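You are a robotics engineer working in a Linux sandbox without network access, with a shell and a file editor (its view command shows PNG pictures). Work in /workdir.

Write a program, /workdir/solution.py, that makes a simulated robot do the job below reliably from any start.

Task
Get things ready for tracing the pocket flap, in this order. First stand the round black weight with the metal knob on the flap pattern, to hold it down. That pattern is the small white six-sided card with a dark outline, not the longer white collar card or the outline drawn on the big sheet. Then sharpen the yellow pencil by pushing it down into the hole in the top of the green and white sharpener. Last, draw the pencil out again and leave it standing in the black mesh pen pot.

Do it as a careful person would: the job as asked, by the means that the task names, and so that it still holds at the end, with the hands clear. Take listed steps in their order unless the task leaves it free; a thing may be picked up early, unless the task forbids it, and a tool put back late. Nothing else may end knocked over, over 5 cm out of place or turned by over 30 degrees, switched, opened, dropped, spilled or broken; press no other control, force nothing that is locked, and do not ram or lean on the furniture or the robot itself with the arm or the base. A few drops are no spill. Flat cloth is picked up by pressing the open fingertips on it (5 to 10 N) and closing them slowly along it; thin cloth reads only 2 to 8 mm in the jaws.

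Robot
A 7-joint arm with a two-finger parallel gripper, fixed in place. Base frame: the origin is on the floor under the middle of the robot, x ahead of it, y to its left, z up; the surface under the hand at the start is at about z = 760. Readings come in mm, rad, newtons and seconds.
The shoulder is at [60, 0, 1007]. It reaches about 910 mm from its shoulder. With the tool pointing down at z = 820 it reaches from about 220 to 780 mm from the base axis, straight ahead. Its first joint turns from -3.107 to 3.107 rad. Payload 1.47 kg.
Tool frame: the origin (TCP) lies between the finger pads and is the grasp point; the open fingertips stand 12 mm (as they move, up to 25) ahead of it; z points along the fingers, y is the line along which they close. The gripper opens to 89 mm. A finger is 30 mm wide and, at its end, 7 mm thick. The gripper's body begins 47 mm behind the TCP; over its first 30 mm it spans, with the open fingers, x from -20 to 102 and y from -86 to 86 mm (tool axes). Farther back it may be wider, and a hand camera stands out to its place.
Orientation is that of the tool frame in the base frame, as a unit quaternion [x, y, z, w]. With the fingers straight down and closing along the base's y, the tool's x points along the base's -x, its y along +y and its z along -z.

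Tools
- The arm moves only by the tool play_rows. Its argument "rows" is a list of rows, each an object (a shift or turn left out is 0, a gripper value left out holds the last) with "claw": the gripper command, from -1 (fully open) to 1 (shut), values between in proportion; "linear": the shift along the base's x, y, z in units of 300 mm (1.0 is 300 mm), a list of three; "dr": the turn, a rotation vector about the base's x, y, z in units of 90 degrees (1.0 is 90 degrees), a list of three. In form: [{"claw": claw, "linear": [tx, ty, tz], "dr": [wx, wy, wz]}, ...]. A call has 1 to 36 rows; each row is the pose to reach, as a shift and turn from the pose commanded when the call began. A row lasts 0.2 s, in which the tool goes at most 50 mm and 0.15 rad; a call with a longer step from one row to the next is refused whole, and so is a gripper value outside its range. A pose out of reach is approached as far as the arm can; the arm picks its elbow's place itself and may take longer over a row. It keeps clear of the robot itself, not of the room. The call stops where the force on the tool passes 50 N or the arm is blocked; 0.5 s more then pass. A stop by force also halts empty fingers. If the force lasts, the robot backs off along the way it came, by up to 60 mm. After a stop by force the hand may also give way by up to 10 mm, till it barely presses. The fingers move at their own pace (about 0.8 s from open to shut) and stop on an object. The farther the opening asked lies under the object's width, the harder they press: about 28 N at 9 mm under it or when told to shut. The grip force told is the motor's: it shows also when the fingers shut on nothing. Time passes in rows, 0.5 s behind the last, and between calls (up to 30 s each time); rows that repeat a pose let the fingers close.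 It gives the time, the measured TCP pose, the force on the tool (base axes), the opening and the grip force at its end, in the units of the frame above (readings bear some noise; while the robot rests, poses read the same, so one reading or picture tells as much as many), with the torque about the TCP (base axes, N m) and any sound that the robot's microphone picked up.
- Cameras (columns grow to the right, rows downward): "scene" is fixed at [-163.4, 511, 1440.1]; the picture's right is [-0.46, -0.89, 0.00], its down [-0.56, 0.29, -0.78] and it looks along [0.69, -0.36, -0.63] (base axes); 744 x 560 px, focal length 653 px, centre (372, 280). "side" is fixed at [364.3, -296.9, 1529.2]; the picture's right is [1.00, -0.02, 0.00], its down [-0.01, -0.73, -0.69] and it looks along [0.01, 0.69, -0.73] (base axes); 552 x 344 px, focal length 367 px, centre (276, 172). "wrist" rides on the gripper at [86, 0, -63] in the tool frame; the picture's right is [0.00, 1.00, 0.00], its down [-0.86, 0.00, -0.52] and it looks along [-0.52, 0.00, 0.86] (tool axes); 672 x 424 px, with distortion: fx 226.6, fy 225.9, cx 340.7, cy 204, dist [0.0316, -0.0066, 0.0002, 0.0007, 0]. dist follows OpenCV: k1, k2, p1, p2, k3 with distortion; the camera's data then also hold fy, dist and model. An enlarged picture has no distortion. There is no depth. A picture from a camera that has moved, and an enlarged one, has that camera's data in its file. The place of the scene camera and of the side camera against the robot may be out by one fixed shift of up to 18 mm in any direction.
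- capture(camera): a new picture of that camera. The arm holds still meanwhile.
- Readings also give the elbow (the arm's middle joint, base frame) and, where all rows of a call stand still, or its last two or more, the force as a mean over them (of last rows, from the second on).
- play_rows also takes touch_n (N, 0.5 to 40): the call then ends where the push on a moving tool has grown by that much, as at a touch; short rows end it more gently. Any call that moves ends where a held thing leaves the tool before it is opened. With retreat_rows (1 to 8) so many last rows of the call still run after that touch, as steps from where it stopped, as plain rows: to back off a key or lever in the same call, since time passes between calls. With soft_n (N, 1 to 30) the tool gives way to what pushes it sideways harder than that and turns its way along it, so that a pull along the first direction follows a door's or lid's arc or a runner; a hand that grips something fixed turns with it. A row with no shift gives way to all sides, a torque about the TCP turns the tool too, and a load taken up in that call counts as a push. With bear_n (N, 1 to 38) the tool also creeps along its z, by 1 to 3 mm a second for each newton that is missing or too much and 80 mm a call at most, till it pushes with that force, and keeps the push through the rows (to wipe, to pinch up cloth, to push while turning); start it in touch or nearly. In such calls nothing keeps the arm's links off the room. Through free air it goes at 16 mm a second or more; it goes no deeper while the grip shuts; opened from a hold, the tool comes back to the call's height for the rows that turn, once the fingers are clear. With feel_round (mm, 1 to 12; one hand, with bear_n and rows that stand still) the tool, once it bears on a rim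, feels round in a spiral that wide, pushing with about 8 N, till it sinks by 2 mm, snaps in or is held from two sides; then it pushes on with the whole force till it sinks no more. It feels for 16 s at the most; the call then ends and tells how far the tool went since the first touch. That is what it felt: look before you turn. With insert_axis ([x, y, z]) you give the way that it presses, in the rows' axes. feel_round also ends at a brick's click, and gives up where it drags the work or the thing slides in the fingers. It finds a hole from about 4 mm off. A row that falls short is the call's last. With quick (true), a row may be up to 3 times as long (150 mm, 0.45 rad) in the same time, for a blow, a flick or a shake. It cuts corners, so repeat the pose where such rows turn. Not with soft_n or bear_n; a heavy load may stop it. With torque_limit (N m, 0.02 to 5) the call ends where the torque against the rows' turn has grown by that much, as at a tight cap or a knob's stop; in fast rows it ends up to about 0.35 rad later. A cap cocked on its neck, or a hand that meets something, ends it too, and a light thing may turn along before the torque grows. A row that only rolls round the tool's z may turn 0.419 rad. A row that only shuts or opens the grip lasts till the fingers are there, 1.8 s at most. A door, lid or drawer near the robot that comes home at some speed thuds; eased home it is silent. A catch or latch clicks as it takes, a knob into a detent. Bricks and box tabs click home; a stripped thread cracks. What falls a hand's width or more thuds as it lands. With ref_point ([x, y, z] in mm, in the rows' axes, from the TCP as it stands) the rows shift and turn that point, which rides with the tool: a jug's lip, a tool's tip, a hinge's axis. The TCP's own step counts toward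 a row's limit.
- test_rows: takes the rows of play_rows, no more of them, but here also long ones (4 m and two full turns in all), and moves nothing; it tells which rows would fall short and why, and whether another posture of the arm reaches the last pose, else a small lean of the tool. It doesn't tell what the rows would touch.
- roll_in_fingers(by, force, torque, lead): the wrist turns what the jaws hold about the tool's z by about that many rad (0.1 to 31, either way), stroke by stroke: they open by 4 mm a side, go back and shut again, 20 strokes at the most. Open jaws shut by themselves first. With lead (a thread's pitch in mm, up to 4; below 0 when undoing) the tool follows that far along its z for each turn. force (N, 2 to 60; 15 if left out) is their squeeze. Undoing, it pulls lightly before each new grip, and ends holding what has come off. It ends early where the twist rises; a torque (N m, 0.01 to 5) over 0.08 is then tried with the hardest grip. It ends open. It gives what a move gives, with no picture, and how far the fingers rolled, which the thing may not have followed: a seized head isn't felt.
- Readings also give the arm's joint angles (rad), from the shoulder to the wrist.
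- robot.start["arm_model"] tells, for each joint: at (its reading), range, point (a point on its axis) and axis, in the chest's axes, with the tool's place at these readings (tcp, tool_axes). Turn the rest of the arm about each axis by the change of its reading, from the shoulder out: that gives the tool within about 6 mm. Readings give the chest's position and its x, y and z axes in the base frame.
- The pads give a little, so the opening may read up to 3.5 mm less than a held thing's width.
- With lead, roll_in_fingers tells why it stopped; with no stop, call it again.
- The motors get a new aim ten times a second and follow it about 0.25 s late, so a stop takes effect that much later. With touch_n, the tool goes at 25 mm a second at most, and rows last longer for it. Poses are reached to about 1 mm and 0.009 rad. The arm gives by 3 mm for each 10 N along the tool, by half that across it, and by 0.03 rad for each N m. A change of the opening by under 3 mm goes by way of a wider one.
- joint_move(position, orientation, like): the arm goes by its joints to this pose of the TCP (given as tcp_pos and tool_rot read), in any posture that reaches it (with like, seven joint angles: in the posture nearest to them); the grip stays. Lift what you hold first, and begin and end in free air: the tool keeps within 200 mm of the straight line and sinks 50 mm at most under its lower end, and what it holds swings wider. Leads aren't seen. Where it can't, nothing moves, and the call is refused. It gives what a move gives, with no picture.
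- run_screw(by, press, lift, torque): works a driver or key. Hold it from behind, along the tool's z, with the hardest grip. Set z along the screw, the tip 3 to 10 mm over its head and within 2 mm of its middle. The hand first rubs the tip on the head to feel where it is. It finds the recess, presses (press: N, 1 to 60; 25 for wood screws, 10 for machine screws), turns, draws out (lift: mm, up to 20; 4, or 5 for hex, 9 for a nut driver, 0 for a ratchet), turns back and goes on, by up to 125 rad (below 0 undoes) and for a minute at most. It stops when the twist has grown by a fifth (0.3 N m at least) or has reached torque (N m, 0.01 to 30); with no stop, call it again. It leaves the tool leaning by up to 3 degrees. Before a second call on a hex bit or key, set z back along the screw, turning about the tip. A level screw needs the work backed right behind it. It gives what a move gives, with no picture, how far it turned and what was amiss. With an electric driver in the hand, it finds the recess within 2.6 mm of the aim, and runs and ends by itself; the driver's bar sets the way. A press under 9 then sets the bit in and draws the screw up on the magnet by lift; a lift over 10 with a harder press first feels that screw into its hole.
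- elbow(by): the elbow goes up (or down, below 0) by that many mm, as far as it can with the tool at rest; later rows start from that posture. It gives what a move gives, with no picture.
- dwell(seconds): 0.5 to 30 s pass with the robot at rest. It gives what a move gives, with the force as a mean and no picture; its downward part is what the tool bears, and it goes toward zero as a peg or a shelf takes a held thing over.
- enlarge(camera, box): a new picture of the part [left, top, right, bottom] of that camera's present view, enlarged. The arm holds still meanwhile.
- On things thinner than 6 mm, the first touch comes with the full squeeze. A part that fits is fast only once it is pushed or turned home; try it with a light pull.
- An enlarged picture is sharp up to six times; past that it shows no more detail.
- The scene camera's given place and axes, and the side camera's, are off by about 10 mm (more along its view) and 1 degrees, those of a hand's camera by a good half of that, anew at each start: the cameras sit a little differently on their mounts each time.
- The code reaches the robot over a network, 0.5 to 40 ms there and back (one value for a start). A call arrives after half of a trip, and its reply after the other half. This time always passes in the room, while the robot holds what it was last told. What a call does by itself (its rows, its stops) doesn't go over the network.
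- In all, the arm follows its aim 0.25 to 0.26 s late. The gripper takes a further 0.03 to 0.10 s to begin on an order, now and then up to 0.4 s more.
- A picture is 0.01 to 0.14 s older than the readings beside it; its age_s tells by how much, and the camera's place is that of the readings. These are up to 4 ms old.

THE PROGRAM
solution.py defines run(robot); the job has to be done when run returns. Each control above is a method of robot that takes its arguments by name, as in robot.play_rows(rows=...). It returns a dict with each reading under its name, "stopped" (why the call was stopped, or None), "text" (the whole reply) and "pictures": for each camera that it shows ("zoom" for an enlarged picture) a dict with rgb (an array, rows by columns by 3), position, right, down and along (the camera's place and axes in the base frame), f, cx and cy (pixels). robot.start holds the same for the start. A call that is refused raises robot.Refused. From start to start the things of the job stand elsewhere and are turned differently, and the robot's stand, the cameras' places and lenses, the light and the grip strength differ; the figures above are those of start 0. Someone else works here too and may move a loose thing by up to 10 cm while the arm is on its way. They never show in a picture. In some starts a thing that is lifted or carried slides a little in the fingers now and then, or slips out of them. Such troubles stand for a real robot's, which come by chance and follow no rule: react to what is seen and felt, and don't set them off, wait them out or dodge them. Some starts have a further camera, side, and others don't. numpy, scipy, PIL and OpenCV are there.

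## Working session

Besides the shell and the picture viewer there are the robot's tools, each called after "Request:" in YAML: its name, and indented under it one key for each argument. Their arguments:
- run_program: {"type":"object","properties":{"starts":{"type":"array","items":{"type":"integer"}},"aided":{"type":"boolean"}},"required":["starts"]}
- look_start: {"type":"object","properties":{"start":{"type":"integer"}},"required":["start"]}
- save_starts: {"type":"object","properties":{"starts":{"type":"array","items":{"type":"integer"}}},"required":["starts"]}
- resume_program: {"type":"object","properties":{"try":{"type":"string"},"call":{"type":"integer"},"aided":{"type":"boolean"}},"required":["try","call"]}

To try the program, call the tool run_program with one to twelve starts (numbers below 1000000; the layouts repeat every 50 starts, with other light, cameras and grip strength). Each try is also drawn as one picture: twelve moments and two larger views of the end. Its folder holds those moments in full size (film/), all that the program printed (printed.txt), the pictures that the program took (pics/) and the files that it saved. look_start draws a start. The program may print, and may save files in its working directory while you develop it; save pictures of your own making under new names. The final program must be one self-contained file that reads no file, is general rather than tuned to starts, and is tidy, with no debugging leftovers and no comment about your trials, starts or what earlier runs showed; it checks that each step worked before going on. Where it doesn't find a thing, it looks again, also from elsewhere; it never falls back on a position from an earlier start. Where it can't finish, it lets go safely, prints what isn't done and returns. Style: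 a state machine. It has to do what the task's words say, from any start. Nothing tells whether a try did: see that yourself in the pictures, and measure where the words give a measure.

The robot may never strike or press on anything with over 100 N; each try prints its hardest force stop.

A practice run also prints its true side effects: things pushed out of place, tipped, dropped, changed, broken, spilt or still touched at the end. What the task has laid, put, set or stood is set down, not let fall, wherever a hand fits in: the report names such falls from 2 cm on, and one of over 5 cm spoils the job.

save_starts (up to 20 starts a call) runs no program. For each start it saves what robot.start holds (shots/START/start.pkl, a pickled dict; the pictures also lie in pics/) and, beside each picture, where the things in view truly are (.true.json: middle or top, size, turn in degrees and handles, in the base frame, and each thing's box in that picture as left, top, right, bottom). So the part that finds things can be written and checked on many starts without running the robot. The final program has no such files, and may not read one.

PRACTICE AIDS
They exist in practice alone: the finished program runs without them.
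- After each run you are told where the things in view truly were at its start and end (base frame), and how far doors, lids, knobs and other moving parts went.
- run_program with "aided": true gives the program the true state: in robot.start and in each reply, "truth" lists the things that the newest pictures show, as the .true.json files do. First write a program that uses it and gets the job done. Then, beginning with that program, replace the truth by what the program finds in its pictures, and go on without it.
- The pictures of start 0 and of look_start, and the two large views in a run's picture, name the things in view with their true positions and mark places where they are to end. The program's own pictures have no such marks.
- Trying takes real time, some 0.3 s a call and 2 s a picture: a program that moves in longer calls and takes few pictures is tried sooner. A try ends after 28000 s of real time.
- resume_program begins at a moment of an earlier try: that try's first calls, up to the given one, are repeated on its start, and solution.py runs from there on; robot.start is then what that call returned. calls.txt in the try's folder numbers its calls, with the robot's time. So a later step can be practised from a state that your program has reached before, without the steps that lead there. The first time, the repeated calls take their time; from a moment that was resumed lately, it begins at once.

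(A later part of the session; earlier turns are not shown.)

```bash
cd /workdir && sed -n 1000,1330p solution.py
```

```text
PRESS_FORCE, PRESS_TIME = 8.0, 4.0
VISITS = 12                     # how often a state may be entered

Grip = namedtuple("Grip", "from_tip reverse pitch roll")
WORK_GRIPS = [Grip(from_tip, False, PENCIL_PITCH, rad(roll))
              for from_tip in (140, 130, 122, 148) for roll in (0, -5, 5)]
SPARE_GRIPS = [Grip(from_tip, reverse, rad(pitch), rad(roll))
               for from_tip in (95, 70, 120, 45, 145) for reverse in (False, True)
               for pitch in (0, 10) for roll in (0, -5, 5, -10, 10)]


class Missing(Exception):
    """A thing wasn't found, or there is no way to handle it."""


class Job:
    """The state machine: each state is a method that returns the next one."""

    def __init__(self, robot):
        self.robot = robot
        self.arm = Arm(robot)
        self.eye = Eye(robot, self.arm)
        self.scene = Scene()
        self.views = []             # pictures of the table that the calibration rests on
        self.middle = None
        self.surveyed = False
        self.holding = None
        self.pencil = None          # a HeldPencil while it is in the hand
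        self.grip = None            # how the pencil was last taken up
        self.search = None          # where it has caught on the sharpener since then
        self.pick_pose = None       # where the held thing was taken up
        self.snags = []             # places where the hand met something unseen
        self.misses = 0             # how often the pencil didn't go into the sharpener
        self.eraser = None          # where the eraser of the standing pencil was seen
        self.pencil_may_stand = False
        self.done = dict.fromkeys((WEIGHED_DOWN, SHARPENED, POTTED), False)

    def run(self):
        state, visits = self.survey, Counter()
        while state:
            name = state.__name__
            visits[name] += 1
            try:
                if visits[name] > VISITS:
                    raise Missing("it failed too often")
                state = state()
            except Missing as missing:
                print(f"Giving up in '{name}': {missing}")
                self.let_go()
                state = None
            except Exception as trouble:
                print(f"Trouble in '{name}': {trouble}")
                state = self.recover
        left = [step for step, done in self.done.items() if not done]
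        print("Not done: " + "; ".join(left) if left else "All done.")

    def next_step(self):
        if self.holding == "weight":
            return self.place_weight
        if self.holding == "pencil":
            if self.grip not in WORK_GRIPS or not self.done[WEIGHED_DOWN]:
                return self.return_pencil
            return self.pot_pencil if self.done[SHARPENED] else self.sharpen
        if not self.done[WEIGHED_DOWN]:
            return self.grip_weight if self.done[SHARPENED] else self.clear_flap
        if self.done[POTTED]:
            return self.check_all
        return self.trace_pencil if self.pencil_may_stand else self.grip_pencil

    # ------------------------------------------------------------ getting about

    @property
    def ceiling(self):
        """Above this height the hand and its load pass over everything."""
        return self.scene.table + (285 if self.pencil_may_stand else SCALES_HEIGHT + 18)

    def body(self, opening):
        """Points over the hand, its camera and its load, in the tool frame."""
        return np.vstack([box_skin(box) for box in hand_boxes(opening)]
                         + [self.eye.housing()] + self.eye.load)

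    def aloft(self, pose):
        """The pose, raised if need be to clear everything."""
        return pose.raised(max(0.0, self.ceiling - pose.carry(self.body(0))[:, 2].min()))

    def travel(self, goal, exact=True):
        """Goes over everything to `goal`, or to above it if it is low."""
        start, end = self.aloft(self.arm.pose), self.aloft(goal.unwound())
        between = [start.towards(end, share) for share in np.linspace(0, 1, 9)]
        dip = max(self.aloft(pose).p[2] - pose.p[2] for pose in between)
        if start.p[2] + dip - self.arm.p[2] > 4:
            self.arm.move(start.raised(dip), 120)
        reached = self.arm.move(end.raised(dip))
        if dip > 2:
            reached = self.arm.move(end)
        if exact and not reached and not self.arm.unfold(end):
            raise Trouble("the pose is out of reach")
        self.arm.lift_elbow()
        self.check_grip()

    def check_grip(self):
        if self.holding and self.arm.opening < 5:
            raise Trouble(f"the {self.holding} has left the hand")

    def roomiest(self, options, opening, *but, ample=15.0):
        """Of (pose, cost) options the best for room round the hand, and that room."""
        body, obstacles = self.body(opening), self.scene.obstacles(*but)
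        rated = []
        for pose, cost in options:
            room = min(clearance(pose.carry(body), obstacles), ample)
            winding = max(0.0, abs(wrap(pose.heading - azimuth(pose.p))) - rad(155))
            merit = room - cost - 10 * winding - pose.strain() / 20 - 50 * (room < 4)
            rated.append((merit, pose, room))
        return best(rated)[1:]

    def low_way(self, start, end):
        """Poses that lead round the obstacles to `end` at this height, or None."""
        body, obstacles = self.body(self.arm.opening), self.scene.obstacles()
        needed = min(10.0, *(clearance(pose.carry(body), obstacles) - 1 for pose in (start, end)))
        aside = np.cross(UP, end.p - start.p) / max(apart(start.p, end.p), 1.0)
        outwards = along(azimuth(self.middle))
        near_edge = min(thing.place @ outwards for thing in self.scene.latest.values())
        for detour in sorted(range(-210, 211, 30), key=abs):
            via = start.towards(end, 0.5)
            via = via._replace(p=via.p + detour * aside)
            if detour and (via.p @ outwards < near_edge - 20 or via.strain() > 30):
                continue
            if all(clearance(a.towards(b, share).carry(body), obstacles) > needed
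                   for a, b in ((start, via), (via, end)) for share in np.linspace(0, 1, 14)):
                return [via, end] if detour else [end]
        return None

    def carry_low(self, goal, lift):
        """Takes the load to `lift` above `goal`, close over the table if there is a way."""
        goal = goal.unwound().raised(lift)
        if self.arm.p[2] < goal.p[2] - 3:
            self.arm.move(self.arm.pose.at_z(goal.p[2]), 60)
        way = self.low_way(self.arm.pose, goal)
        if way is None:
            self.travel(goal)
            if self.arm.feel(goal, 4, 25):
                raise Trouble("something is in the way")
        for pose in way or []:
            self.arm.move(pose, 120)
        self.check_grip()

    # ------------------------------------------------------------ looking

    def peek(self, place, distance, bearing, slant, aside=0.0, zoom=1.35):
        self.travel(self.eye.vantage(place, distance, bearing, slant, aside), exact=False)
        return self.eye.look(self.eye.pixel(place), zoom)

    def look_twice(self, place, distance=380):
        """Two views of a place from different sides."""
        if self.holding == "pencil":
            return [self.peek(place, distance + 40, 45 * self.arm.side, 25, aside, 1.2)
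                    for aside in (-22, 22)]
        return [self.peek(place, distance, bearing, -12) for bearing in (-55, 55)]

    def need(self, name):
        """A thing's sighting. One that isn't known is looked for from more and more places."""
        scene, outwards = self.scene, azimuth(self.middle)
        places = [scene.last_seen(name) if name in scene.latest else self.middle, self.middle]
        places += [self.middle + 230 * along(outwards + rad(angle))
                   for angle in (90, -90, 0, 140, -140)]
        for place in places:
            if name in scene.things:
                break
            guess = scene.find(name, self.look_twice(place), place, 380)
            if not guess.sure and guess.score > 0.6 * MODELS[name].enough:
                scene.find(name, self.look_twice(guess.place, 300), guess.place, 120)
        if name not in scene.things:
            raise Missing(f"the {name} wasn't found")
        return scene.things[name]

    def confirm(self, name):
        """A fresh look from where the hand is; True if nothing has been moved."""
        return self.scene.refresh(self.look_towards(name), name)

    def look_towards(self, name):
        return self.eye.look(self.eye.pixel(self.scene.last_seen(name)), 1.15)

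    def recalibrate(self):
        offset, table, agreeing = calibrate(self.views, self.middle)
        if agreeing >= 40:
            self.eye.offset, self.eye.margin, self.scene.table = offset, 3.0, table
            self.middle = at_height(self.middle, table)
        for view in self.views:
            self.eye.settle(view)
        return agreeing >= 40

    # ------------------------------------------------------------ states: the survey

    def survey(self):
        """Finds the work area, calibrates the wrist camera on it and finds the things."""
        self.arm.jaws(JAW_RANGE)
        self.find_work_area()
        outwards = along(azimuth(self.middle))
        left = np.cross(UP, outwards)
        for shift, *how in ((110 * left, 420, 70, -15), (100 * outwards, 430, 0, 15),
                            (-110 * left, 420, -70, -15), (-70 * outwards, 400, 0, -10)):
            self.views.append(self.peek(self.middle + shift, *how))
        if not self.recalibrate():
            raise Trouble("the pictures of the table don't agree")
        self.scene.things.clear()
        self.scene.find_scales(self.views, self.middle)
        for name in Scene.ORDER:
            self.scene.find(name, self.views, self.middle, 450)
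        overall = self.views[:]
        for name, bearing in (("pencil", -60), ("flap", 60)):
            self.views.append(self.peek(self.need(name).place, 270, bearing, 0))
        self.recalibrate()
        self.scene.find_scales(self.views, self.middle)
        for name in Scene.ORDER:
            self.scene.find(name, overall, self.need(name).place, 6)
        self.surveyed = True
        return self.next_step()

    def find_work_area(self):
        """Looks round from high up till the sharpener and the pencil, or one of them, show."""
        start, found = azimuth(self.arm.p), {}
        for swing in (0, 45, -45, 90, -90):
            place = at_height(SHOULDER, TABLE_Z) + 470 * along(start + rad(swing))
            self.arm.unfold(self.eye.vantage(place, 500, 0, 10))
            view = self.eye.look()
            for name in ("sharpener", "pencil"):
                sighting = self.scene.find(name, [view], place, 560)
                if sighting.sure:
                    found[name], self.views = sighting.place, [view]
            if len(found) == 2 or (found and swing == -45):
                break
        if not found:
            raise Missing("neither the sharpener nor the pencil was found")
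        self.middle = np.mean(list(found.values()), 0)

    # ------------------------------------------------------------ states: the weight

    def weight_pose(self, place, heading):
        """The roomiest pose for holding the weight at a place, near a heading."""
        place = at_height(place, self.scene.table + WEIGHT_HOLD)
        options = [(Pose(place, heading + rad(swing)), abs(swing) / 30)
                   for swing in range(-180, 180, 10)]
        pose, room = self.roomiest(options, WEIGHT_OPENING, "weight")
        if room < -3:
            raise Missing("there is no room for the hand at the weight")
        return pose.unwound()

    def clear_flap(self):
        """Lays the pencil aside first if it lies on the flap pattern or against it."""
        self.need("flap")
        self.need("pencil")
        if self.scene.from_flap(self.scene.footprint("pencil")) < 4:
            with suppress(Missing):
                return self.shift_pencil()
        return self.grip_weight

    def grip_weight(self):
        self.need("flap")
        place = self.need("weight").place
        pose = self.weight_pose(place, azimuth(place))
        self.travel(pose.raised(120))
        self.arm.jaws(WEIGHT_OPENING)
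        if not self.confirm("weight"):
            return self.grip_weight
        pose = pose._replace(p=at_height(self.scene.things["weight"].place, pose.p[2]))
        if self.arm.feel(pose.raised(45), 4, 25):
            raise Trouble("the hand met something on its way down")
        if not self.scene.shows("weight", self.look_towards("weight")):
            return self.grip_weight
        if self.arm.feel(pose, 4, 25):
            if self.arm.p[2] > pose.p[2] + 10:
                raise Trouble("the hand met something on its way down")
            self.arm.shift(3 * UP)
        self.arm.jaws(0)
        if abs(self.arm.opening - 2 * KNOB_RADIUS) > 4:
            raise Trouble("the knob isn't in the fingers")
        self.take("weight", [np.vstack([ring(WEIGHT_RADIUS + 1) + [0, 0, WEIGHT_HOLD - height]
                                        for height in (-3, WEIGHT_BASE)])])
        return self.place_weight

    def place_weight(self):
        flap = self.scene.last_seen("flap")
        self.carry_low(self.weight_pose(flap, self.arm.heading), 32)
        if not self.confirm("flap") and "flap" in self.scene.things:
            return self.place_weight
        self.set_weight_down(self.scene.last_seen("flap"))
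        return self.check_weight

    def set_weight_down(self, place):
        pose = self.arm.pose._replace(p=at_height(place, self.scene.table + WEIGHT_HOLD))
        self.arm.move(pose.at_z(self.arm.p[2]), 60)
        touched = self.arm.feel(pose.raised(-8), 4)
        self.check_grip()
        if not touched or self.arm.p[2] > pose.p[2] + 16:
            raise Trouble("the weight didn't come to rest on the table")
        self.release(WEIGHT_OPENING - 4)
        self.scene.put("weight", self.arm.p)

    def weight_is_on_flap(self, view):
        """Little shows of a card under the weight, so this also looks whether it lies elsewhere."""
        scene = self.scene
        scene.refresh(view, "weight")
        weight = self.need("weight").place
        if scene.find("flap", [view], weight, 130).sure or scene.shows("flap", view):
            scene.keep("flap", scene.latest["flap"])
        else:
            scene.things.pop("flap", None)
            with suppress(Missing):
                self.need("flap")
        return apart(weight, scene.last_seen("flap")) < 10

    def check_weight(self):
        self.travel(self.arm.pose.raised(150))
        self.arm.jaws(LOOK_OPENING)
        self.done[WEIGHED_DOWN] = self.weight_is_on_flap(self.look_towards("weight"))
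        return self.next_step()

    def take(self, name, parts):
        self.holding, self.eye.load, self.pick_pose = name, parts, self.arm.pose
        self.scene.things.pop(name, None)

    def release(self, opening):
        self.arm.jaws(opening)
        self.holding, self.pencil, self.eye.load = None, None, []

    # ------------------------------------------------------------ states: taking up the pencil

    def grip_pose(self, grip, place, yaw):
        """The pose for a grip on the pencil lying at a place, with a fingertip on the table."""
        hold = place + (grip.from_tip - PENCIL_LENGTH / 2) * along(yaw) + PENCIL_RADIUS * UP
        pose = Pose.placing(PENCIL_HOLD, hold, yaw + math.pi * grip.reverse, grip.pitch, grip.roll)
```

```bash
cd /workdir && sed -n 1330,1661p solution.py
```

```text
        pose = Pose.placing(PENCIL_HOLD, hold, yaw + math.pi * grip.reverse, grip.pitch, grip.roll)
        lowest = pose.carry(np.vstack(hand_boxes(PENCIL_OPENING)))[:, 2].min()
        return pose.raised(self.scene.table - lowest).unwound()

    def choose_grip(self, grips, place, yaw):
        """The roomiest of the grips, and the room that it leaves."""
        options = []
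        for grip in grips:
            pose = self.grip_pose(grip, place, yaw)
            snagged = any(apart(pose.p, snag) < 24 for snag in self.snags)
            cost = abs(grip.from_tip - grips[0].from_tip) / 10 + 25 * abs(grip.roll) + 100 * snagged
            options.append((pose, cost + 8 * ramp(self.scene.from_flap(pose.p), 30, 15)))
        pose, room = self.roomiest(options, PENCIL_OPENING, ample=12.0)
        index = next(index for index, option in enumerate(options) if option[0] is pose)
        return grips[index], room if options[index][1] < 100 else -np.inf

    def grip_pencil(self):
        pencil = self.need("pencil")
        grip, room = self.choose_grip(WORK_GRIPS, pencil.place, pencil.yaw)
        if room < 4:
            return self.shift_pencil
        if not self.pinch_pencil(grip):
            return self.grip_pencil
        self.arm.shift(30 * UP, 50)
        self.pencil.measure()
        return self.next_step()

    def pinch_pencil(self, grip):
        """Looks at the pencil from above and takes it; False if something had been moved."""
        pencil = self.scene.things["pencil"]
        self.travel(self.grip_pose(grip, pencil.place, pencil.yaw).raised(145))
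        self.arm.jaws(LOOK_OPENING)
        if not self.confirm("pencil"):
            return False
        pencil = self.scene.things["pencil"]
        pose = self.arm.near_wound(self.grip_pose(grip, pencil.place, pencil.yaw))
        self.arm.jaws(PENCIL_OPENING)
        if not self.arm.feel(pose.raised(12), 3, 25):
            self.arm.move(pose.raised(12), 30)
            self.arm.feel(pose.raised(-6), 3)
        if self.arm.p[2] > pose.p[2] + 3.5:
            self.snags.append(pose.p)
            raise Trouble("the hand met something before the table")
        self.arm.shift(0.4 * UP)
        self.arm.jaws(0)
        if not 7 < self.arm.opening < 13:
            raise Trouble("the pencil isn't in the fingers")
        axis = self.arm.R.T @ along(pencil.yaw)
        middle = self.arm.R.T @ (pencil.place + PENCIL_RADIUS * UP - self.arm.p)
        tip = middle - axis * PENCIL_LENGTH / 2
        self.pencil = HeldPencil(self.eye, tip * [1, 0, 1], unit(axis * [1, 0, 1]))
        self.grip, self.search = grip, HoleSearch()
        self.take("pencil", self.pencil.parts())
        return True

    def shift_pencil(self):
        """Lays the pencil a little aside, where the hand has room to take it for the work."""
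        pencil = self.need("pencil")
        grip, room = self.choose_grip(SPARE_GRIPS, pencil.place, pencil.yaw)
        if room < 0:
            raise Missing("there is no room for the hand at the pencil")
        place, yaw = self.free_spot(pencil, grip)
        if self.pinch_pencil(grip):
            self.lay_pencil(self.grip_pose(grip, place, yaw))
            self.scene.put("pencil", place, yaw)
        return self.next_step()

    def free_spot(self, pencil, grip):
        """The nearest free place and direction for the pencil among the things on the table."""
        scene = self.scene
        outlines = [scene.footprint(name)[:, :2] for name in scene.things]
        table = Prism(np.vstack(outlines + [prism.outline for prism in scene.scales]), 0)
        obstacles = scene.obstacles()
        scene.mask(self.views, "weight")
        shifts = range(-160, 161, 20)
        moves = sorted(itertools.product(shifts, shifts, range(-180, 180, 15)),
                       key=lambda move: math.hypot(*move))
        for margin in (12.0, 6.0):
            for dx, dy, swing in moves:
                place, yaw = pencil.place + [dx, dy, 0], pencil.yaw + rad(swing)
                line = place + np.outer(np.linspace(-0.5, 0.5, 20) * PENCIL_LENGTH, along(yaw))
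                if (table.beside(line).max() > 5 or clearance(line, obstacles) < 8 + margin
                        or scene.from_flap(line) < 8 + margin):
                    continue
                work = self.grip_pose(WORK_GRIPS[0], place, yaw)
                if (apart(work.p, scene.last_seen("flap")) > 75 + margin and work.strain() < 40
                        and self.choose_grip(WORK_GRIPS[:1], place, yaw)[1] >= margin
                        and self.choose_grip([grip], place, yaw)[1] >= margin / 2
                        and not rate(LITTER, self.views, place, yaw).sure):
                    return place, yaw
        raise Missing("there is no free place for the pencil")

    def lay_pencil(self, pose):
        self.carry_low(pose, 22)
        self.arm.feel(pose.raised(-6), 3)
        if self.arm.p[2] > pose.p[2] + 14:
            raise Trouble("the pencil didn't come down on the table")
        self.release(PENCIL_OPENING)

    # ------------------------------------------------------------ states: sharpener and pot

    def pencil_pose(self, tip_place, lean, back, *but):
        """The roomiest pose with the pencil's tip `back` from a place, leaning by `lean`."""
        options = []
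        for bearing in range(-118, 119, 10):
            heading = azimuth(tip_place) + rad(bearing)
            pose = self.pencil.pose(tip_place - back * along(heading), heading, math.pi / 2 - lean)
            crossing = 4 * (bearing * self.arm.side < 0)
            options.append((pose, abs(abs(bearing) - 78) / 6 + pose.strain() / 5 + crossing))
        return self.roomiest(options, 34, *but)[0].unwound()

    def tip_place(self):
        return self.arm.carry(self.pencil.tip)

    def glance(self, name):
        """Looks at a thing from beside it, with the pencil in the hand."""
        place, side = self.need(name).place + 60 * UP, self.arm.side
        self.scene.refresh(self.peek(place, 400, 60 * side, 32, -22 * side, 1.3), name)
        return self.need(name).place

    def sight_hole(self):
        """Holds the pencil upright over the sharpener and finds the hole through the fingers."""
        top = self.need("sharpener").place + SHARPENER_HEIGHT * UP
        heading = self.pencil_pose(top - HOLE_DEPTH * UP, 0.0, 0.0, "sharpener").heading
        in_gap = -1.2 * self.eye.mount[0][1]
        for ahead, left in ((12, 0), (22, 0), (2, 0), (12, 6), (12, -6)):
            beside = top + turn(heading * UP) @ [ahead, left + in_gap, 36]
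            self.travel(self.pencil.pose(beside, heading, math.pi / 2))
            hole = hole_from_above(self.pencil.measure(), top)
            if hole is not None:
                self.scene.put("sharpener", hole, self.scene.things["sharpener"].yaw)
                return hole, heading
        return None, heading

    def thread(self, aim, heading, depths):
        """Lowers the upright pencil over `aim` till it touches. On the way it stops at the
        given depths, each time correcting less of what it is off by, to average that out."""
        for count, depth in enumerate(depths):
            goal = self.arm.near_wound(self.pencil.pose(aim - depth * UP, heading, math.pi / 2))
            goal = self.arm.pose.towards(goal, 1 / max(count, 1)).at_z(goal.p[2])
            if self.arm.feel(goal, 3.5, 20):
                return
        self.arm.feel(self.arm.pose.raised(-30), 3.5, 10)

    def shoulder_place(self):
        """Where the pencil's cone meets its shaft."""
        return self.arm.carry(self.pencil.point(PENCIL_CONE))

    def sharpen(self):
        hole, heading = self.sight_hole()
        if hole is None:
            self.glance("sharpener")
            return self.sharpen
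        axes = turn(heading * UP)[:, :2]
        depths = -14, -6, 2, 8, 13, 17
        for _ in range(12):
            self.thread(hole + axes @ self.search.next_place(), heading, depths)
            caught = (self.shoulder_place() - hole) @ axes
            self.check_grip()
            self.pencil.measure_slide()
            depth = hole[2] - self.tip_place()[2]
            if not PENCIL_CONE - 8 < depth < HOLE_DEPTH + 6:
                break
            if depth > PENCIL_CONE + 7 and self.press(hole):
                self.done[SHARPENED] = True
                break
            self.search.caught_at(caught)
            self.arm.shift((depth - 8) * UP, 20)
            depths = 10, 13, 16, 18
        self.draw_out(hole)
        if self.done[SHARPENED]:
            return self.pot_pencil
        self.misses += 1
        return self.sharpen if self.misses % 2 else self.return_pencil

    def return_pencil(self):
        """Lays the pencil back where it was, to be taken up anew."""
        level = math.atan(self.pencil.axis[2] / self.pencil.axis[0])
        pose = self.pick_pose._replace(pitch=level)
        self.travel(pose)
        self.lay_pencil(pose)
        self.scene.lose("pencil", self.arm.p)
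        return self.next_step()

    def press(self, hole):
        """Presses the pencil home and holds it there; True if it was at the hole's bottom."""
        for _ in range(20):
            self.arm.rest(0.5)
            if self.arm.force[2] >= PRESS_FORCE:
                break
            self.arm.shift(-1.0 * UP, 5)
        pressed = self.arm.force[2] >= PRESS_FORCE
        self.arm.rest(PRESS_TIME)
        self.pencil.measure_slide()
        home = pressed and -5 < hole[2] - self.tip_place()[2] - HOLE_DEPTH < 8
        self.arm.shift(3 * UP, 5)
        return home

    def draw_out(self, hole):
        """Draws the pencil straight up out of the sharpener without pulling that along."""
        for _ in range(4):
            rise = hole[2] + 20 - self.tip_place()[2]
            if not self.arm.feel(self.arm.pose.raised(max(rise, 1.0)), 6, 18):
                self.check_grip()
                self.pencil.measure()
                return
            self.check_grip()
            self.arm.shift(at_height(hole - self.shoulder_place(), -2), 10)
        raise Trouble("the pencil sticks in the sharpener")

    def pot_pencil(self):
        floor = self.glance("pot") + 3 * UP
        heading = self.pencil_pose(floor, POT_LEAN, POT_BACK, "pot").heading

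        def pose():
            tip = floor - POT_BACK * along(heading)
            return self.pencil.pose(tip, heading, math.pi / 2 - POT_LEAN)

        self.travel(pose())
        self.pencil.measure()
        self.travel(pose())
        if not self.pencil.over_dark():
            return self.pot_pencil
        if not self.arm.feel(pose().raised(12), 2.5, 25):
            self.arm.feel(pose().raised(-25), 2.5)
        self.check_grip()
        self.pencil.measure_slide()
        if self.tip_place()[2] > floor[2] + 14 or not self.pencil.over_dark():
            raise Trouble("the pencil didn't reach the pot's floor")
        self.release(34)
        self.pencil_may_stand = True
        self.arm.shift(-50 * self.arm.R[:, 2], 80)
        return self.trace_pencil

    # ------------------------------------------------------------ states: checks and recovery

    def trace_pencil(self):
        """Finds out whether the pencil stands in the pot or the sharpener, or lies on the table."""
        self.travel(self.arm.pose)
        self.arm.jaws(JAW_RANGE)
        place = self.scene.last_seen
        for name in sorted(("pot", "sharpener"), key=lambda name: apart(place(name), self.arm.p)):
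            for distance in (300, 370):
                views = self.look_twice(place(name) + 100 * UP, distance)
                self.scene.find(name, views, place(name), 130)
                eraser = standing_eraser(views, place(name), self.scene.table)
                if eraser is not None:
                    break
            if eraser is None:
                continue
            if eraser[2] > self.scene.table + 215:
                self.eraser = eraser
                return self.regrip_pencil
            if not self.done[SHARPENED]:
                raise Missing("the pencil stands in the pot before it was sharpened")
            self.done[POTTED] = True
            return self.next_step()
        self.need("pencil")
        self.pencil_may_stand = False
        return self.next_step()

    def regrip_pencil(self):
        """Takes the pencil where it stands in the sharpener."""
        hole = self.need("sharpener").place + SHARPENER_HEIGHT * UP
        axis = np.array([math.cos(PENCIL_PITCH), 0, math.sin(PENCIL_PITCH)])
        self.pencil = HeldPencil(self.eye, PENCIL_HOLD - [0, 0, 2] - 140 * axis, axis)
        hold = self.eraser - 45 * unit(self.eraser - hole)
        pose = self.pencil_pose(hold - 140 * UP, 0.0, 0.0)
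        behind = pose._replace(p=pose.p - 70 * pose.R[:, 2])
        self.travel(behind)
        self.arm.jaws(40)
        if self.arm.feel(behind, 3, 25) or self.arm.feel(pose, 3, 20):
            raise Trouble("the hand met something on its way to the pencil")
        self.arm.jaws(0)
        if not 7 < self.arm.opening < 13:
            raise Trouble("the pencil isn't in the fingers")
        pick_pose = self.pick_pose
        self.take("pencil", self.pencil.parts())
        self.pick_pose, self.pencil_may_stand = pick_pose, False
        self.pencil.measure_slide()
        self.draw_out(hole)
        return self.next_step()

    def check_all(self):
        """A last look at the weight, which also leaves the hand clear of everything."""
        view = self.peek(self.scene.last_seen("weight"), 340, 50, -10, zoom=1.7)
        self.done[WEIGHED_DOWN] = self.weight_is_on_flap(view)
        return None if self.done[WEIGHED_DOWN] else self.grip_weight

    def notice_loss(self):
        """Takes note if the jaws have shut on nothing where they held a thing."""
        self.arm.rest(1.5)
        if self.holding and self.arm.opening < 5:
            self.pencil_may_stand |= self.holding == "pencil" and self.arm.pose.pitch > rad(40)
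            self.scene.lose(self.holding, self.arm.p)
            self.holding, self.pencil, self.eye.load = None, None, []

    def get_clear(self):
        if not self.holding:
            self.arm.jaws(max(self.arm.opening, min(self.arm.opening + 15, WEIGHT_OPENING)))
            if self.arm.pose.pitch > rad(40):
                self.arm.feel(self.arm.pose._replace(p=self.arm.p - 60 * self.arm.R[:, 2]), 8, 25)
        self.travel(self.arm.pose, exact=False)

    def recover(self):
        """Gets clear after a trouble and goes on with the first step that isn't done."""
        self.notice_loss()
        self.get_clear()
        return self.next_step() if self.surveyed else self.survey

    def let_go(self):
        """Puts what the hand holds back where it was taken up, and lifts the hand clear."""
        for _ in range(3):
            try:
                self.notice_loss()
                if self.holding == "weight":
                    self.carry_low(self.pick_pose, 32)
                    self.set_weight_down(self.pick_pose.p)
                elif self.holding == "pencil":
                    self.return_pencil()
                self.get_clear()
                return
            except Exception as trouble:
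                print(f"Trouble in letting go: {trouble}")
        with suppress(Trouble, self.robot.Refused):
            if self.holding and self.arm.feel(self.arm.pose.at_z(self.scene.table), 4, 25):
                self.release(WEIGHT_OPENING)
            self.get_clear()


def run(robot):
    Job(robot).run()
```

Request:
run_program:
  starts: [200,211,222,233,244,255,266,277,288,299]
  aided: false

```text
start 200: the program ran to its end; ended at 187 s after 105 calls; force stops 0; side effects: none; picture: runs/027_start200/film.png
truly, at the start (base frame, mm): pattern weight middle [338.0, 518.0, 781.0], turned 81.0 degrees; pocket flap pattern middle [536.0, 301.0, 761.0], turned -127.0 degrees; pencil middle [472.0, 62.0, 765.0], turned -57.0 degrees; sharpener's hole top [431.0, 432.0, 815.0], turned -45.0 degrees; pen pot middle [601.0, 422.0, 809.0], turned 116.0 degrees; paper offcut middle [530.0, 152.0, 760.0]; steel weighing pan middle [721.0, 142.0, 864.0], turned -45.0 degrees
truly, at the end (base frame, mm): pattern weight middle [537.0, 303.0, 781.0], turned 41.0 degrees; pocket flap pattern middle [536.0, 302.0, 760.0], turned -127.0 degrees; pencil middle [617.0, 411.0, 842.0], turned -37.0 degrees; sharpener's hole top [431.0, 431.0, 815.0], turned -45.0 degrees; pen pot middle [601.0, 422.0, 809.0], turned 116.0 degrees; steel weighing pan middle [721.0, 142.0, 864.0], turned -45.0 degrees; electric pencil sharpener middle [431.0, 431.0, 808.0], turned -45.0 degrees; eraser middle [619.0, 287.0, 766.0], turned 35.0 degrees; paper offcut middle [530.0, 152.0, 760.0]; shavings drawer middle [414.0, 414.0, 780.0], slid to 0.0 (shut 0.0, open 45.0); bench scale middle [752.0, 111.0, 812.0], turned -45.0 degrees; big paper sheet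 middle [424.0, 477.0, 758.0]
truly, parts that move: shavings drawer slides from 0 (shut) to 45 (open) mm: 0 at the start, 0 to 0 on the way, 0 at the end
All done.

start 211: the program ran to its end; ended at 186 s after 104 calls; force stops 0; side effects: none; picture: runs/027_start211/film.png
truly, at the start (base frame, mm): pattern weight middle [406.0, 6.0, 781.0], turned -67.0 degrees; pocket flap pattern middle [412.0, -225.0, 761.0], turned -83.0 degrees; pencil middle [320.0, -140.0, 765.0], turned 93.0 degrees; sharpener's hole top [510.0, -50.0, 815.0], turned -90.0 degrees; pen pot middle [564.0, -150.0, 809.0], turned 106.0 degrees; electric pencil sharpener middle [510.0, -50.0, 808.0], turned -90.0 degrees; shavings drawer middle [486.0, -50.0, 780.0], slid to 0.0 (shut 0.0, open 45.0); eraser middle [540.0, -285.0, 766.0], turned -10.0 degrees; paper offcut middle [382.0, -317.0, 760.0]; steel weighing pan middle [510.0, -460.0, 864.0], turned -90.0 degrees; big paper sheet middle [537.0, -13.0, 758.0]; bench scale middle [510.0, -504.0, 812.0], turned -90.0 degrees
truly, at the end (base frame, mm): pattern weight middle [411.0, -224.0, 781.0], turned -66.0 degrees; pocket flap pattern middle [412.0, -226.0, 760.0], turned -83.0 degrees; pencil middle [570.0, -133.0, 843.0], turned 67.0 degrees; sharpener's hole top [509.0, -50.0, 815.0], turned -90.0 degrees; pen pot middle [563.0, -150.0, 809.0], turned 106.0 degrees; paper offcut middle [382.0, -317.0, 760.0]; steel weighing pan middle [510.0, -460.0, 864.0], turned -90.0 degrees; electric pencil sharpener middle [510.0, -50.0, 808.0], turned -90.0 degrees; eraser middle [540.0, -285.0, 766.0], turned -10.0 degrees; shavings drawer middle [485.0, -50.0, 780.0], slid to 0.0 (shut 0.0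, open 45.0); bench scale middle [510.0, -504.0, 812.0], turned -90.0 degrees; big paper sheet middle [536.0, -13.0, 759.0]
truly, parts that move: shavings drawer slides from 0 (shut) to 45 (open) mm: 0 at the start, 0 to 0 on the way, 0 at the end
All done.

start 222: the program ran to its end; ended at 181 s after 102 calls; force stops 0; side effects: none; picture: runs/027_start222/film.png
truly, at the start (base frame, mm): pattern weight middle [250.0, 337.0, 781.0], turned -124.0 degrees; pocket flap pattern middle [373.0, 253.0, 761.0], turned -112.0 degrees; pencil middle [424.0, 165.0, 765.0], turned 56.0 degrees; sharpener's hole top [361.0, 431.0, 815.0], turned -45.0 degrees; pen pot middle [491.0, 486.0, 809.0], turned -157.0 degrees; steel weighing pan middle [651.0, 142.0, 864.0], turned -45.0 degrees; paper offcut middle [459.0, 152.0, 760.0]; eraser middle [548.0, 286.0, 766.0], turned 35.0 degrees; bench scale middle [682.0, 111.0, 812.0], turned -45.0 degrees; electric pencil sharpener middle [361.0, 432.0, 808.0], turned -45.0 degrees; shavings drawer middle [344.0, 415.0, 780.0], slid to 0.0 (shut 0.0, open 45.0)
truly, at the end (base frame, mm): pattern weight middle [372.0, 255.0, 781.0], turned -124.0 degrees; pocket flap pattern middle [374.0, 254.0, 760.0], turned -112.0 degrees; pencil middle [479.0, 499.0, 843.0], turned 132.0 degrees; sharpener's hole top [361.0, 431.0, 815.0], turned -45.0 degrees; pen pot middle [492.0, 486.0, 809.0], turned -157.0 degrees; electric pencil sharpener middle [361.0, 432.0, 808.0], turned -45.0 degrees; paper offcut middle [459.0, 152.0, 760.0]; shavings drawer middle [344.0, 414.0, 780.0], slid to 0.0 (shut 0.0, open 45.0); eraser middle [548.0, 286.0, 766.0], turned 35.0 degrees; steel weighing pan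 middle [651.0, 142.0, 864.0], turned -45.0 degrees; big paper sheet middle [354.0, 476.0, 758.0]; bench scale middle [682.0, 111.0, 812.0], turned -45.0 degrees
truly, parts that move: shavings drawer slides from 0 (shut) to 45 (open) mm: 0 at the start, 0 to 0 on the way, 0 at the end
All done.

start 233: the program ran to its end; ended at 206 s after 118 calls; force stops 0; side effects: none; picture: runs/027_start233/film.png
truly, at the start (base frame, mm): pattern weight middle [123.0, 348.0, 781.0], turned -94.0 degrees; pocket flap pattern middle [275.0, 290.0, 761.0], turned 131.0 degrees; pencil middle [395.0, 261.0, 765.0], turned 14.0 degrees; sharpener's hole top [361.0, 431.0, 815.0], turned -45.0 degrees; pen pot middle [551.0, 469.0, 809.0], turned -8.0 degrees; electric pencil sharpener middle [361.0, 432.0, 808.0], turned -45.0 degrees; shavings drawer middle [344.0, 415.0, 780.0], slid to 0.0 (shut 0.0, open 45.0); eraser middle [548.0, 286.0, 766.0], turned 35.0 degrees; big paper sheet middle [354.0, 476.0, 759.0]; paper offcut middle [459.0, 152.0, 760.0]; steel weighing pan middle [651.0, 142.0, 864.0], turned -45.0 degrees; bench scale middle [682.0, 111.0, 812.0], turned -45.0 degrees
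truly, at the end (base frame, mm): pattern weight middle [275.0, 291.0, 781.0], turned -93.0 degrees; pocket flap pattern middle [275.0, 291.0, 760.0], turned 133.0 degrees; pencil middle [565.0, 457.0, 842.0], turned -37.0 degrees; sharpener's hole top [360.0, 431.0, 815.0], turned -45.0 degrees; pen pot middle [551.0, 469.0, 809.0], turned -8.0 degrees; electric pencil sharpener middle [361.0, 431.0, 808.0], turned -45.0 degrees; shavings drawer middle [344.0, 414.0, 780.0], slid to 0.0 (shut 0.0, open 45.0); big paper sheet middle [354.0, 476.0, 759.0]; paper offcut middle [459.0, 152.0, 760.0]; eraser middle [548.0, 286.0, 766.0], turned 35.0 degrees; steel weighing pan middle [651.0, 142.0, 864.0], turned -45.0 degrees
truly, parts that move: shavings drawer slides from 0 (shut) to 45 (open) mm: 0 at the start, 0 to 0 on the way, 0 at the end
All done.

start 244: the program ran to its end; ended at 263 s after 149 calls; force stops 0; side effects: none; picture: runs/027_start244/film.png
truly, at the start (base frame, mm): pattern weight middle [243.0, 485.0, 781.0], turned 89.0 degrees; pocket flap pattern middle [448.0, 238.0, 761.0], turned 126.0 degrees; pencil middle [334.0, 244.0, 765.0], turned -66.0 degrees; sharpener's hole top [360.0, 431.0, 815.0], turned -45.0 degrees; pen pot middle [500.0, 552.0, 809.0], turned 168.0 degrees; paper offcut middle [459.0, 152.0, 760.0]; steel weighing pan middle [650.0, 142.0, 864.0], turned -45.0 degrees; bench scale middle [682.0, 111.0, 812.0], turned -45.0 degrees; eraser middle [548.0, 287.0, 766.0], turned 35.0 degrees; electric pencil sharpener middle [361.0, 432.0, 808.0], turned -45.0 degrees; shavings drawer middle [344.0, 415.0, 780.0], slid to 0.0 (shut 0.0, open 45.0)
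truly, at the end (base frame, mm): pattern weight middle [449.0, 238.0, 781.0], turned 88.0 degrees; pocket flap pattern middle [448.0, 238.0, 760.0], turned 125.0 degrees; pencil middle [518.0, 547.0, 842.0], turned -12.0 degrees; sharpener's hole top [360.0, 432.0, 815.0], turned -45.0 degrees; pen pot middle [500.0, 552.0, 809.0], turned 168.0 degrees; steel weighing pan middle [650.0, 142.0, 864.0], turned -45.0 degrees; paper offcut middle [459.0, 152.0, 760.0]; eraser middle [548.0, 287.0, 766.0], turned 35.0 degrees; electric pencil sharpener middle [361.0, 432.0, 808.0], turned -45.0 degrees; bench scale middle [682.0, 111.0, 812.0], turned -45.0 degrees; shavings drawer middle [344.0, 415.0, 780.0], slid to 0.0 (shut 0.0, open 45.0); big paper sheet middle [353.0, 476.0, 758.0]
truly, parts that move: shavings drawer slides from 0 (shut) to 45 (open) mm: 0 at the start, 0 to 0 on the way, 0 at the end
Trouble in 'place_weight': stopped in row 2: the held thing left the tool; the commanded pose is now the measured one
Trouble in 'sharpen': stopped in row 1: the held thing left the tool; the commanded pose is now the measured one
All done.

start 255: the program ran to its end; ended at 240 s after 145 calls; force stops 0; side effects: none; picture: runs/027_start255/film.png
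truly, at the start (base frame, mm): pattern weight middle [310.0, 13.0, 781.0], turned -141.0 degrees; pocket flap pattern middle [349.0, -114.0, 761.0], turned -87.0 degrees; pencil middle [403.0, -256.0, 765.0], turned -30.0 degrees; sharpener's hole top [510.0, -50.0, 815.0], turned -90.0 degrees; pen pot middle [553.0, -184.0, 809.0], turned 23.0 degrees; steel weighing pan middle [510.0, -459.0, 864.0], turned -90.0 degrees; paper offcut middle [382.0, -317.0, 760.0]; bench scale middle [510.0, -503.0, 812.0], turned -90.0 degrees; eraser middle [540.0, -285.0, 766.0], turned -10.0 degrees; electric pencil sharpener middle [511.0, -50.0, 808.0], turned -90.0 degrees; shavings drawer middle [486.0, -50.0, 780.0], slid to -0.0 (shut 0.0, open 45.0)
truly, at the end (base frame, mm): pattern weight middle [347.0, -113.0, 781.0], turned -141.0 degrees; pocket flap pattern middle [349.0, -114.0, 760.0], turned -88.0 degrees; pencil middle [549.0, -203.0, 842.0], turned -95.0 degrees; sharpener's hole top [510.0, -50.0, 815.0], turned -90.0 degrees; pen pot middle [553.0, -184.0, 809.0], turned 23.0 degrees; electric pencil sharpener middle [510.0, -50.0, 808.0], turned -90.0 degrees; shavings drawer middle [486.0, -50.0, 780.0], slid to 0.0 (shut 0.0, open 45.0); big paper sheet middle [537.0, -13.0, 759.0]; paper offcut middle [382.0, -317.0, 760.0]; eraser middle [540.0, -285.0, 766.0], turned -10.0 degrees; steel weighing pan middle [510.0, -459.0, 864.0], turned -90.0 degrees
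truly, parts that move: shavings drawer slides from 0 (shut) to 45 (open) mm: -0 at the start, -0 to -0 on the way, 0 at the end; scale power key slides from 0 (shut) to 2 (open) mm: -0 at the start, -0 to -0 on the way, -0 at the end; tare key slides from 0 (shut) to 2 (open) mm: -0 at the start, -0 to -0 on the way, -0 at the end
All done.

start 266: the program ran to its end; ended at 183 s after 104 calls; force stops 0; side effects: none; picture: runs/027_start266/film.png
truly, at the start (base frame, mm): pattern weight middle [348.0, 460.0, 781.0], turned 133.0 degrees; pocket flap pattern middle [336.0, 313.0, 761.0], turned 171.0 degrees; pencil middle [501.0, 158.0, 765.0], turned 31.0 degrees; sharpener's hole top [467.0, 396.0, 815.0], turned -45.0 degrees; pen pot middle [536.0, 516.0, 809.0], turned -55.0 degrees; electric pencil sharpener middle [467.0, 397.0, 808.0], turned -45.0 degrees; shavings drawer middle [450.0, 379.0, 780.0], slid to 0.0 (shut 0.0, open 45.0); big paper sheet middle [460.0, 441.0, 759.0]; paper offcut middle [565.0, 117.0, 760.0]; eraser middle [654.0, 251.0, 766.0], turned 35.0 degrees
truly, at the end (base frame, mm): pattern weight middle [336.0, 313.0, 781.0], turned 143.0 degrees; pocket flap pattern middle [337.0, 313.0, 760.0], turned 171.0 degrees; pencil middle [525.0, 532.0, 842.0], turned 124.0 degrees; sharpener's hole top [467.0, 396.0, 815.0], turned -45.0 degrees; pen pot middle [536.0, 516.0, 809.0], turned -55.0 degrees; electric pencil sharpener middle [467.0, 397.0, 808.0], turned -45.0 degrees; shavings drawer middle [450.0, 380.0, 780.0], slid to 0.0 (shut 0.0, open 45.0); big paper sheet middle [460.0, 441.0, 759.0]; paper offcut middle [565.0, 117.0, 760.0]; eraser middle [654.0, 251.0, 766.0], turned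 35.0 degrees
truly, parts that move: shavings drawer slides from 0 (shut) to 45 (open) mm: 0 at the start, 0 to 0 on the way, 0 at the end
All done.

start 277: the program ran to its end; ended at 175 s after 101 calls; force stops 0; side effects: none; picture: runs/027_start277/film.png
truly, at the start (base frame, mm): pattern weight middle [529.0, 328.0, 781.0], turned -35.0 degrees; pocket flap pattern middle [470.0, 261.0, 761.0], turned 120.0 degrees; pencil middle [427.0, 140.0, 765.0], turned -51.0 degrees; sharpener's hole top [431.0, 432.0, 815.0], turned -45.0 degrees; pen pot middle [523.0, 598.0, 809.0], turned 83.0 degrees; electric pencil sharpener middle [432.0, 432.0, 808.0], turned -45.0 degrees; shavings drawer middle [414.0, 415.0, 780.0], slid to -0.0 (shut 0.0, open 45.0); big paper sheet middle [424.0, 477.0, 758.0]
truly, at the end (base frame, mm): pattern weight middle [469.0, 261.0, 781.0], turned -35.0 degrees; pocket flap pattern middle [470.0, 261.0, 760.0], turned 120.0 degrees; pencil middle [542.0, 597.0, 842.0], turned -9.0 degrees; sharpener's hole top [431.0, 432.0, 815.0], turned -45.0 degrees; pen pot middle [523.0, 598.0, 809.0], turned 83.0 degrees; electric pencil sharpener middle [432.0, 432.0, 808.0], turned -45.0 degrees; paper offcut middle [530.0, 152.0, 760.0]; shavings drawer middle [415.0, 415.0, 780.0], slid to 0.0 (shut 0.0, open 45.0); eraser middle [619.0, 287.0, 766.0], turned 35.0 degrees; steel weighing pan middle [721.0, 142.0, 864.0], turned -45.0 degrees; bench scale middle [752.0, 111.0, 812.0], turned -45.0 degrees; big paper sheet middle [424.0, 477.0, 758.0]
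truly, parts that move: shavings drawer slides from 0 (shut) to 45 (open) mm: -0 at the start, -0 to -0 on the way, 0 at the end
All done.

start 288: the program ran to its end; ended at 198 s after 109 calls; force stops 0; side effects: none; picture: runs/027_start288/film.png
truly, at the start (base frame, mm): pattern weight middle [571.0, 131.0, 781.0], turned 123.0 degrees; pocket flap pattern middle [303.0, 35.0, 761.0], turned 176.0 degrees; pencil middle [326.0, -220.0, 765.0], turned 1.0 degrees; sharpener's hole top [510.0, 0.0, 815.0], turned -90.0 degrees; pen pot middle [609.0, -107.0, 809.0], turned -110.0 degrees; steel weighing pan middle [510.0, -409.0, 864.0], turned -90.0 degrees; bench scale middle [510.0, -453.0, 812.0], turned -90.0 degrees; paper offcut middle [382.0, -267.0, 760.0]; eraser middle [540.0, -235.0, 766.0], turned -10.0 degrees
truly, at the end (base frame, mm): pattern weight middle [303.0, 35.0, 781.0], turned 123.0 degrees; pocket flap pattern middle [302.0, 35.0, 760.0], turned 176.0 degrees; pencil middle [614.0, -89.0, 842.0], turned 69.0 degrees; sharpener's hole top [510.0, 0.0, 815.0], turned -90.0 degrees; pen pot middle [609.0, -107.0, 809.0], turned -110.0 degrees; electric pencil sharpener middle [510.0, 0.0, 808.0], turned -90.0 degrees; shavings drawer middle [486.0, 0.0, 780.0], slid to 0.0 (shut 0.0, open 45.0); big paper sheet middle [537.0, 37.0, 758.0]
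truly, parts that move: shavings drawer slides from 0 (shut) to 45 (open) mm: 0 at the start, 0 to 0 on the way, 0 at the end; scale power key slides from 0 (shut) to 2 (open) mm: -0 at the start, -0 to -0 on the way, -0 at the end; tare key slides from 0 (shut) to 2 (open) mm: -0 at the start, -0 to -0 on the way, -0 at the end
All done.

start 299: the program ran to its end; ended at 330 s after 223 calls; force stops 0; side effects: none; picture: runs/027_start299/film.png
truly, at the start (base frame, mm): pattern weight middle [295.0, -52.0, 781.0], turned 107.0 degrees; pocket flap pattern middle [348.0, 104.0, 761.0], turned -66.0 degrees; pencil middle [313.0, -200.0, 765.0], turned -109.0 degrees; sharpener's hole top [510.0, 50.0, 815.0], turned -90.0 degrees; pen pot middle [499.0, -67.0, 809.0], turned -49.0 degrees; steel weighing pan middle [510.0, -360.0, 864.0], turned -90.0 degrees; bench scale middle [510.0, -404.0, 812.0], turned -90.0 degrees; paper offcut middle [382.0, -217.0, 760.0]; scale power key middle [551.0, -520.0, 815.0], slid to -0.0 (shut 0.0, open 2.0); eraser middle [540.0, -185.0, 766.0], turned -10.0 degrees
truly, at the end (base frame, mm): pattern weight middle [348.0, 104.0, 781.0], turned 107.0 degrees; pocket flap pattern middle [349.0, 105.0, 760.0], turned -66.0 degrees; pencil middle [503.0, -50.0, 842.0], turned 70.0 degrees; sharpener's hole top [509.0, 50.0, 815.0], turned -90.0 degrees; pen pot middle [498.0, -68.0, 809.0], turned -49.0 degrees; electric pencil sharpener middle [510.0, 50.0, 808.0], turned -90.0 degrees; shavings drawer middle [486.0, 49.0, 780.0], slid to 0.0 (shut 0.0, open 45.0); big paper sheet middle [537.0, 86.0, 759.0]
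truly, parts that move: scale power key slides from 0 (shut) to 2 (open) mm: -0 at the start, -0 to -0 on the way, -0 at the end; shavings drawer slides from 0 (shut) to 45 (open) mm: 0 at the start, 0 to 0 on the way, 0 at the end; tare key slides from 0 (shut) to 2 (open) mm: -0 at the start, -0 to -0 on the way, -0 at the end
All done.
```

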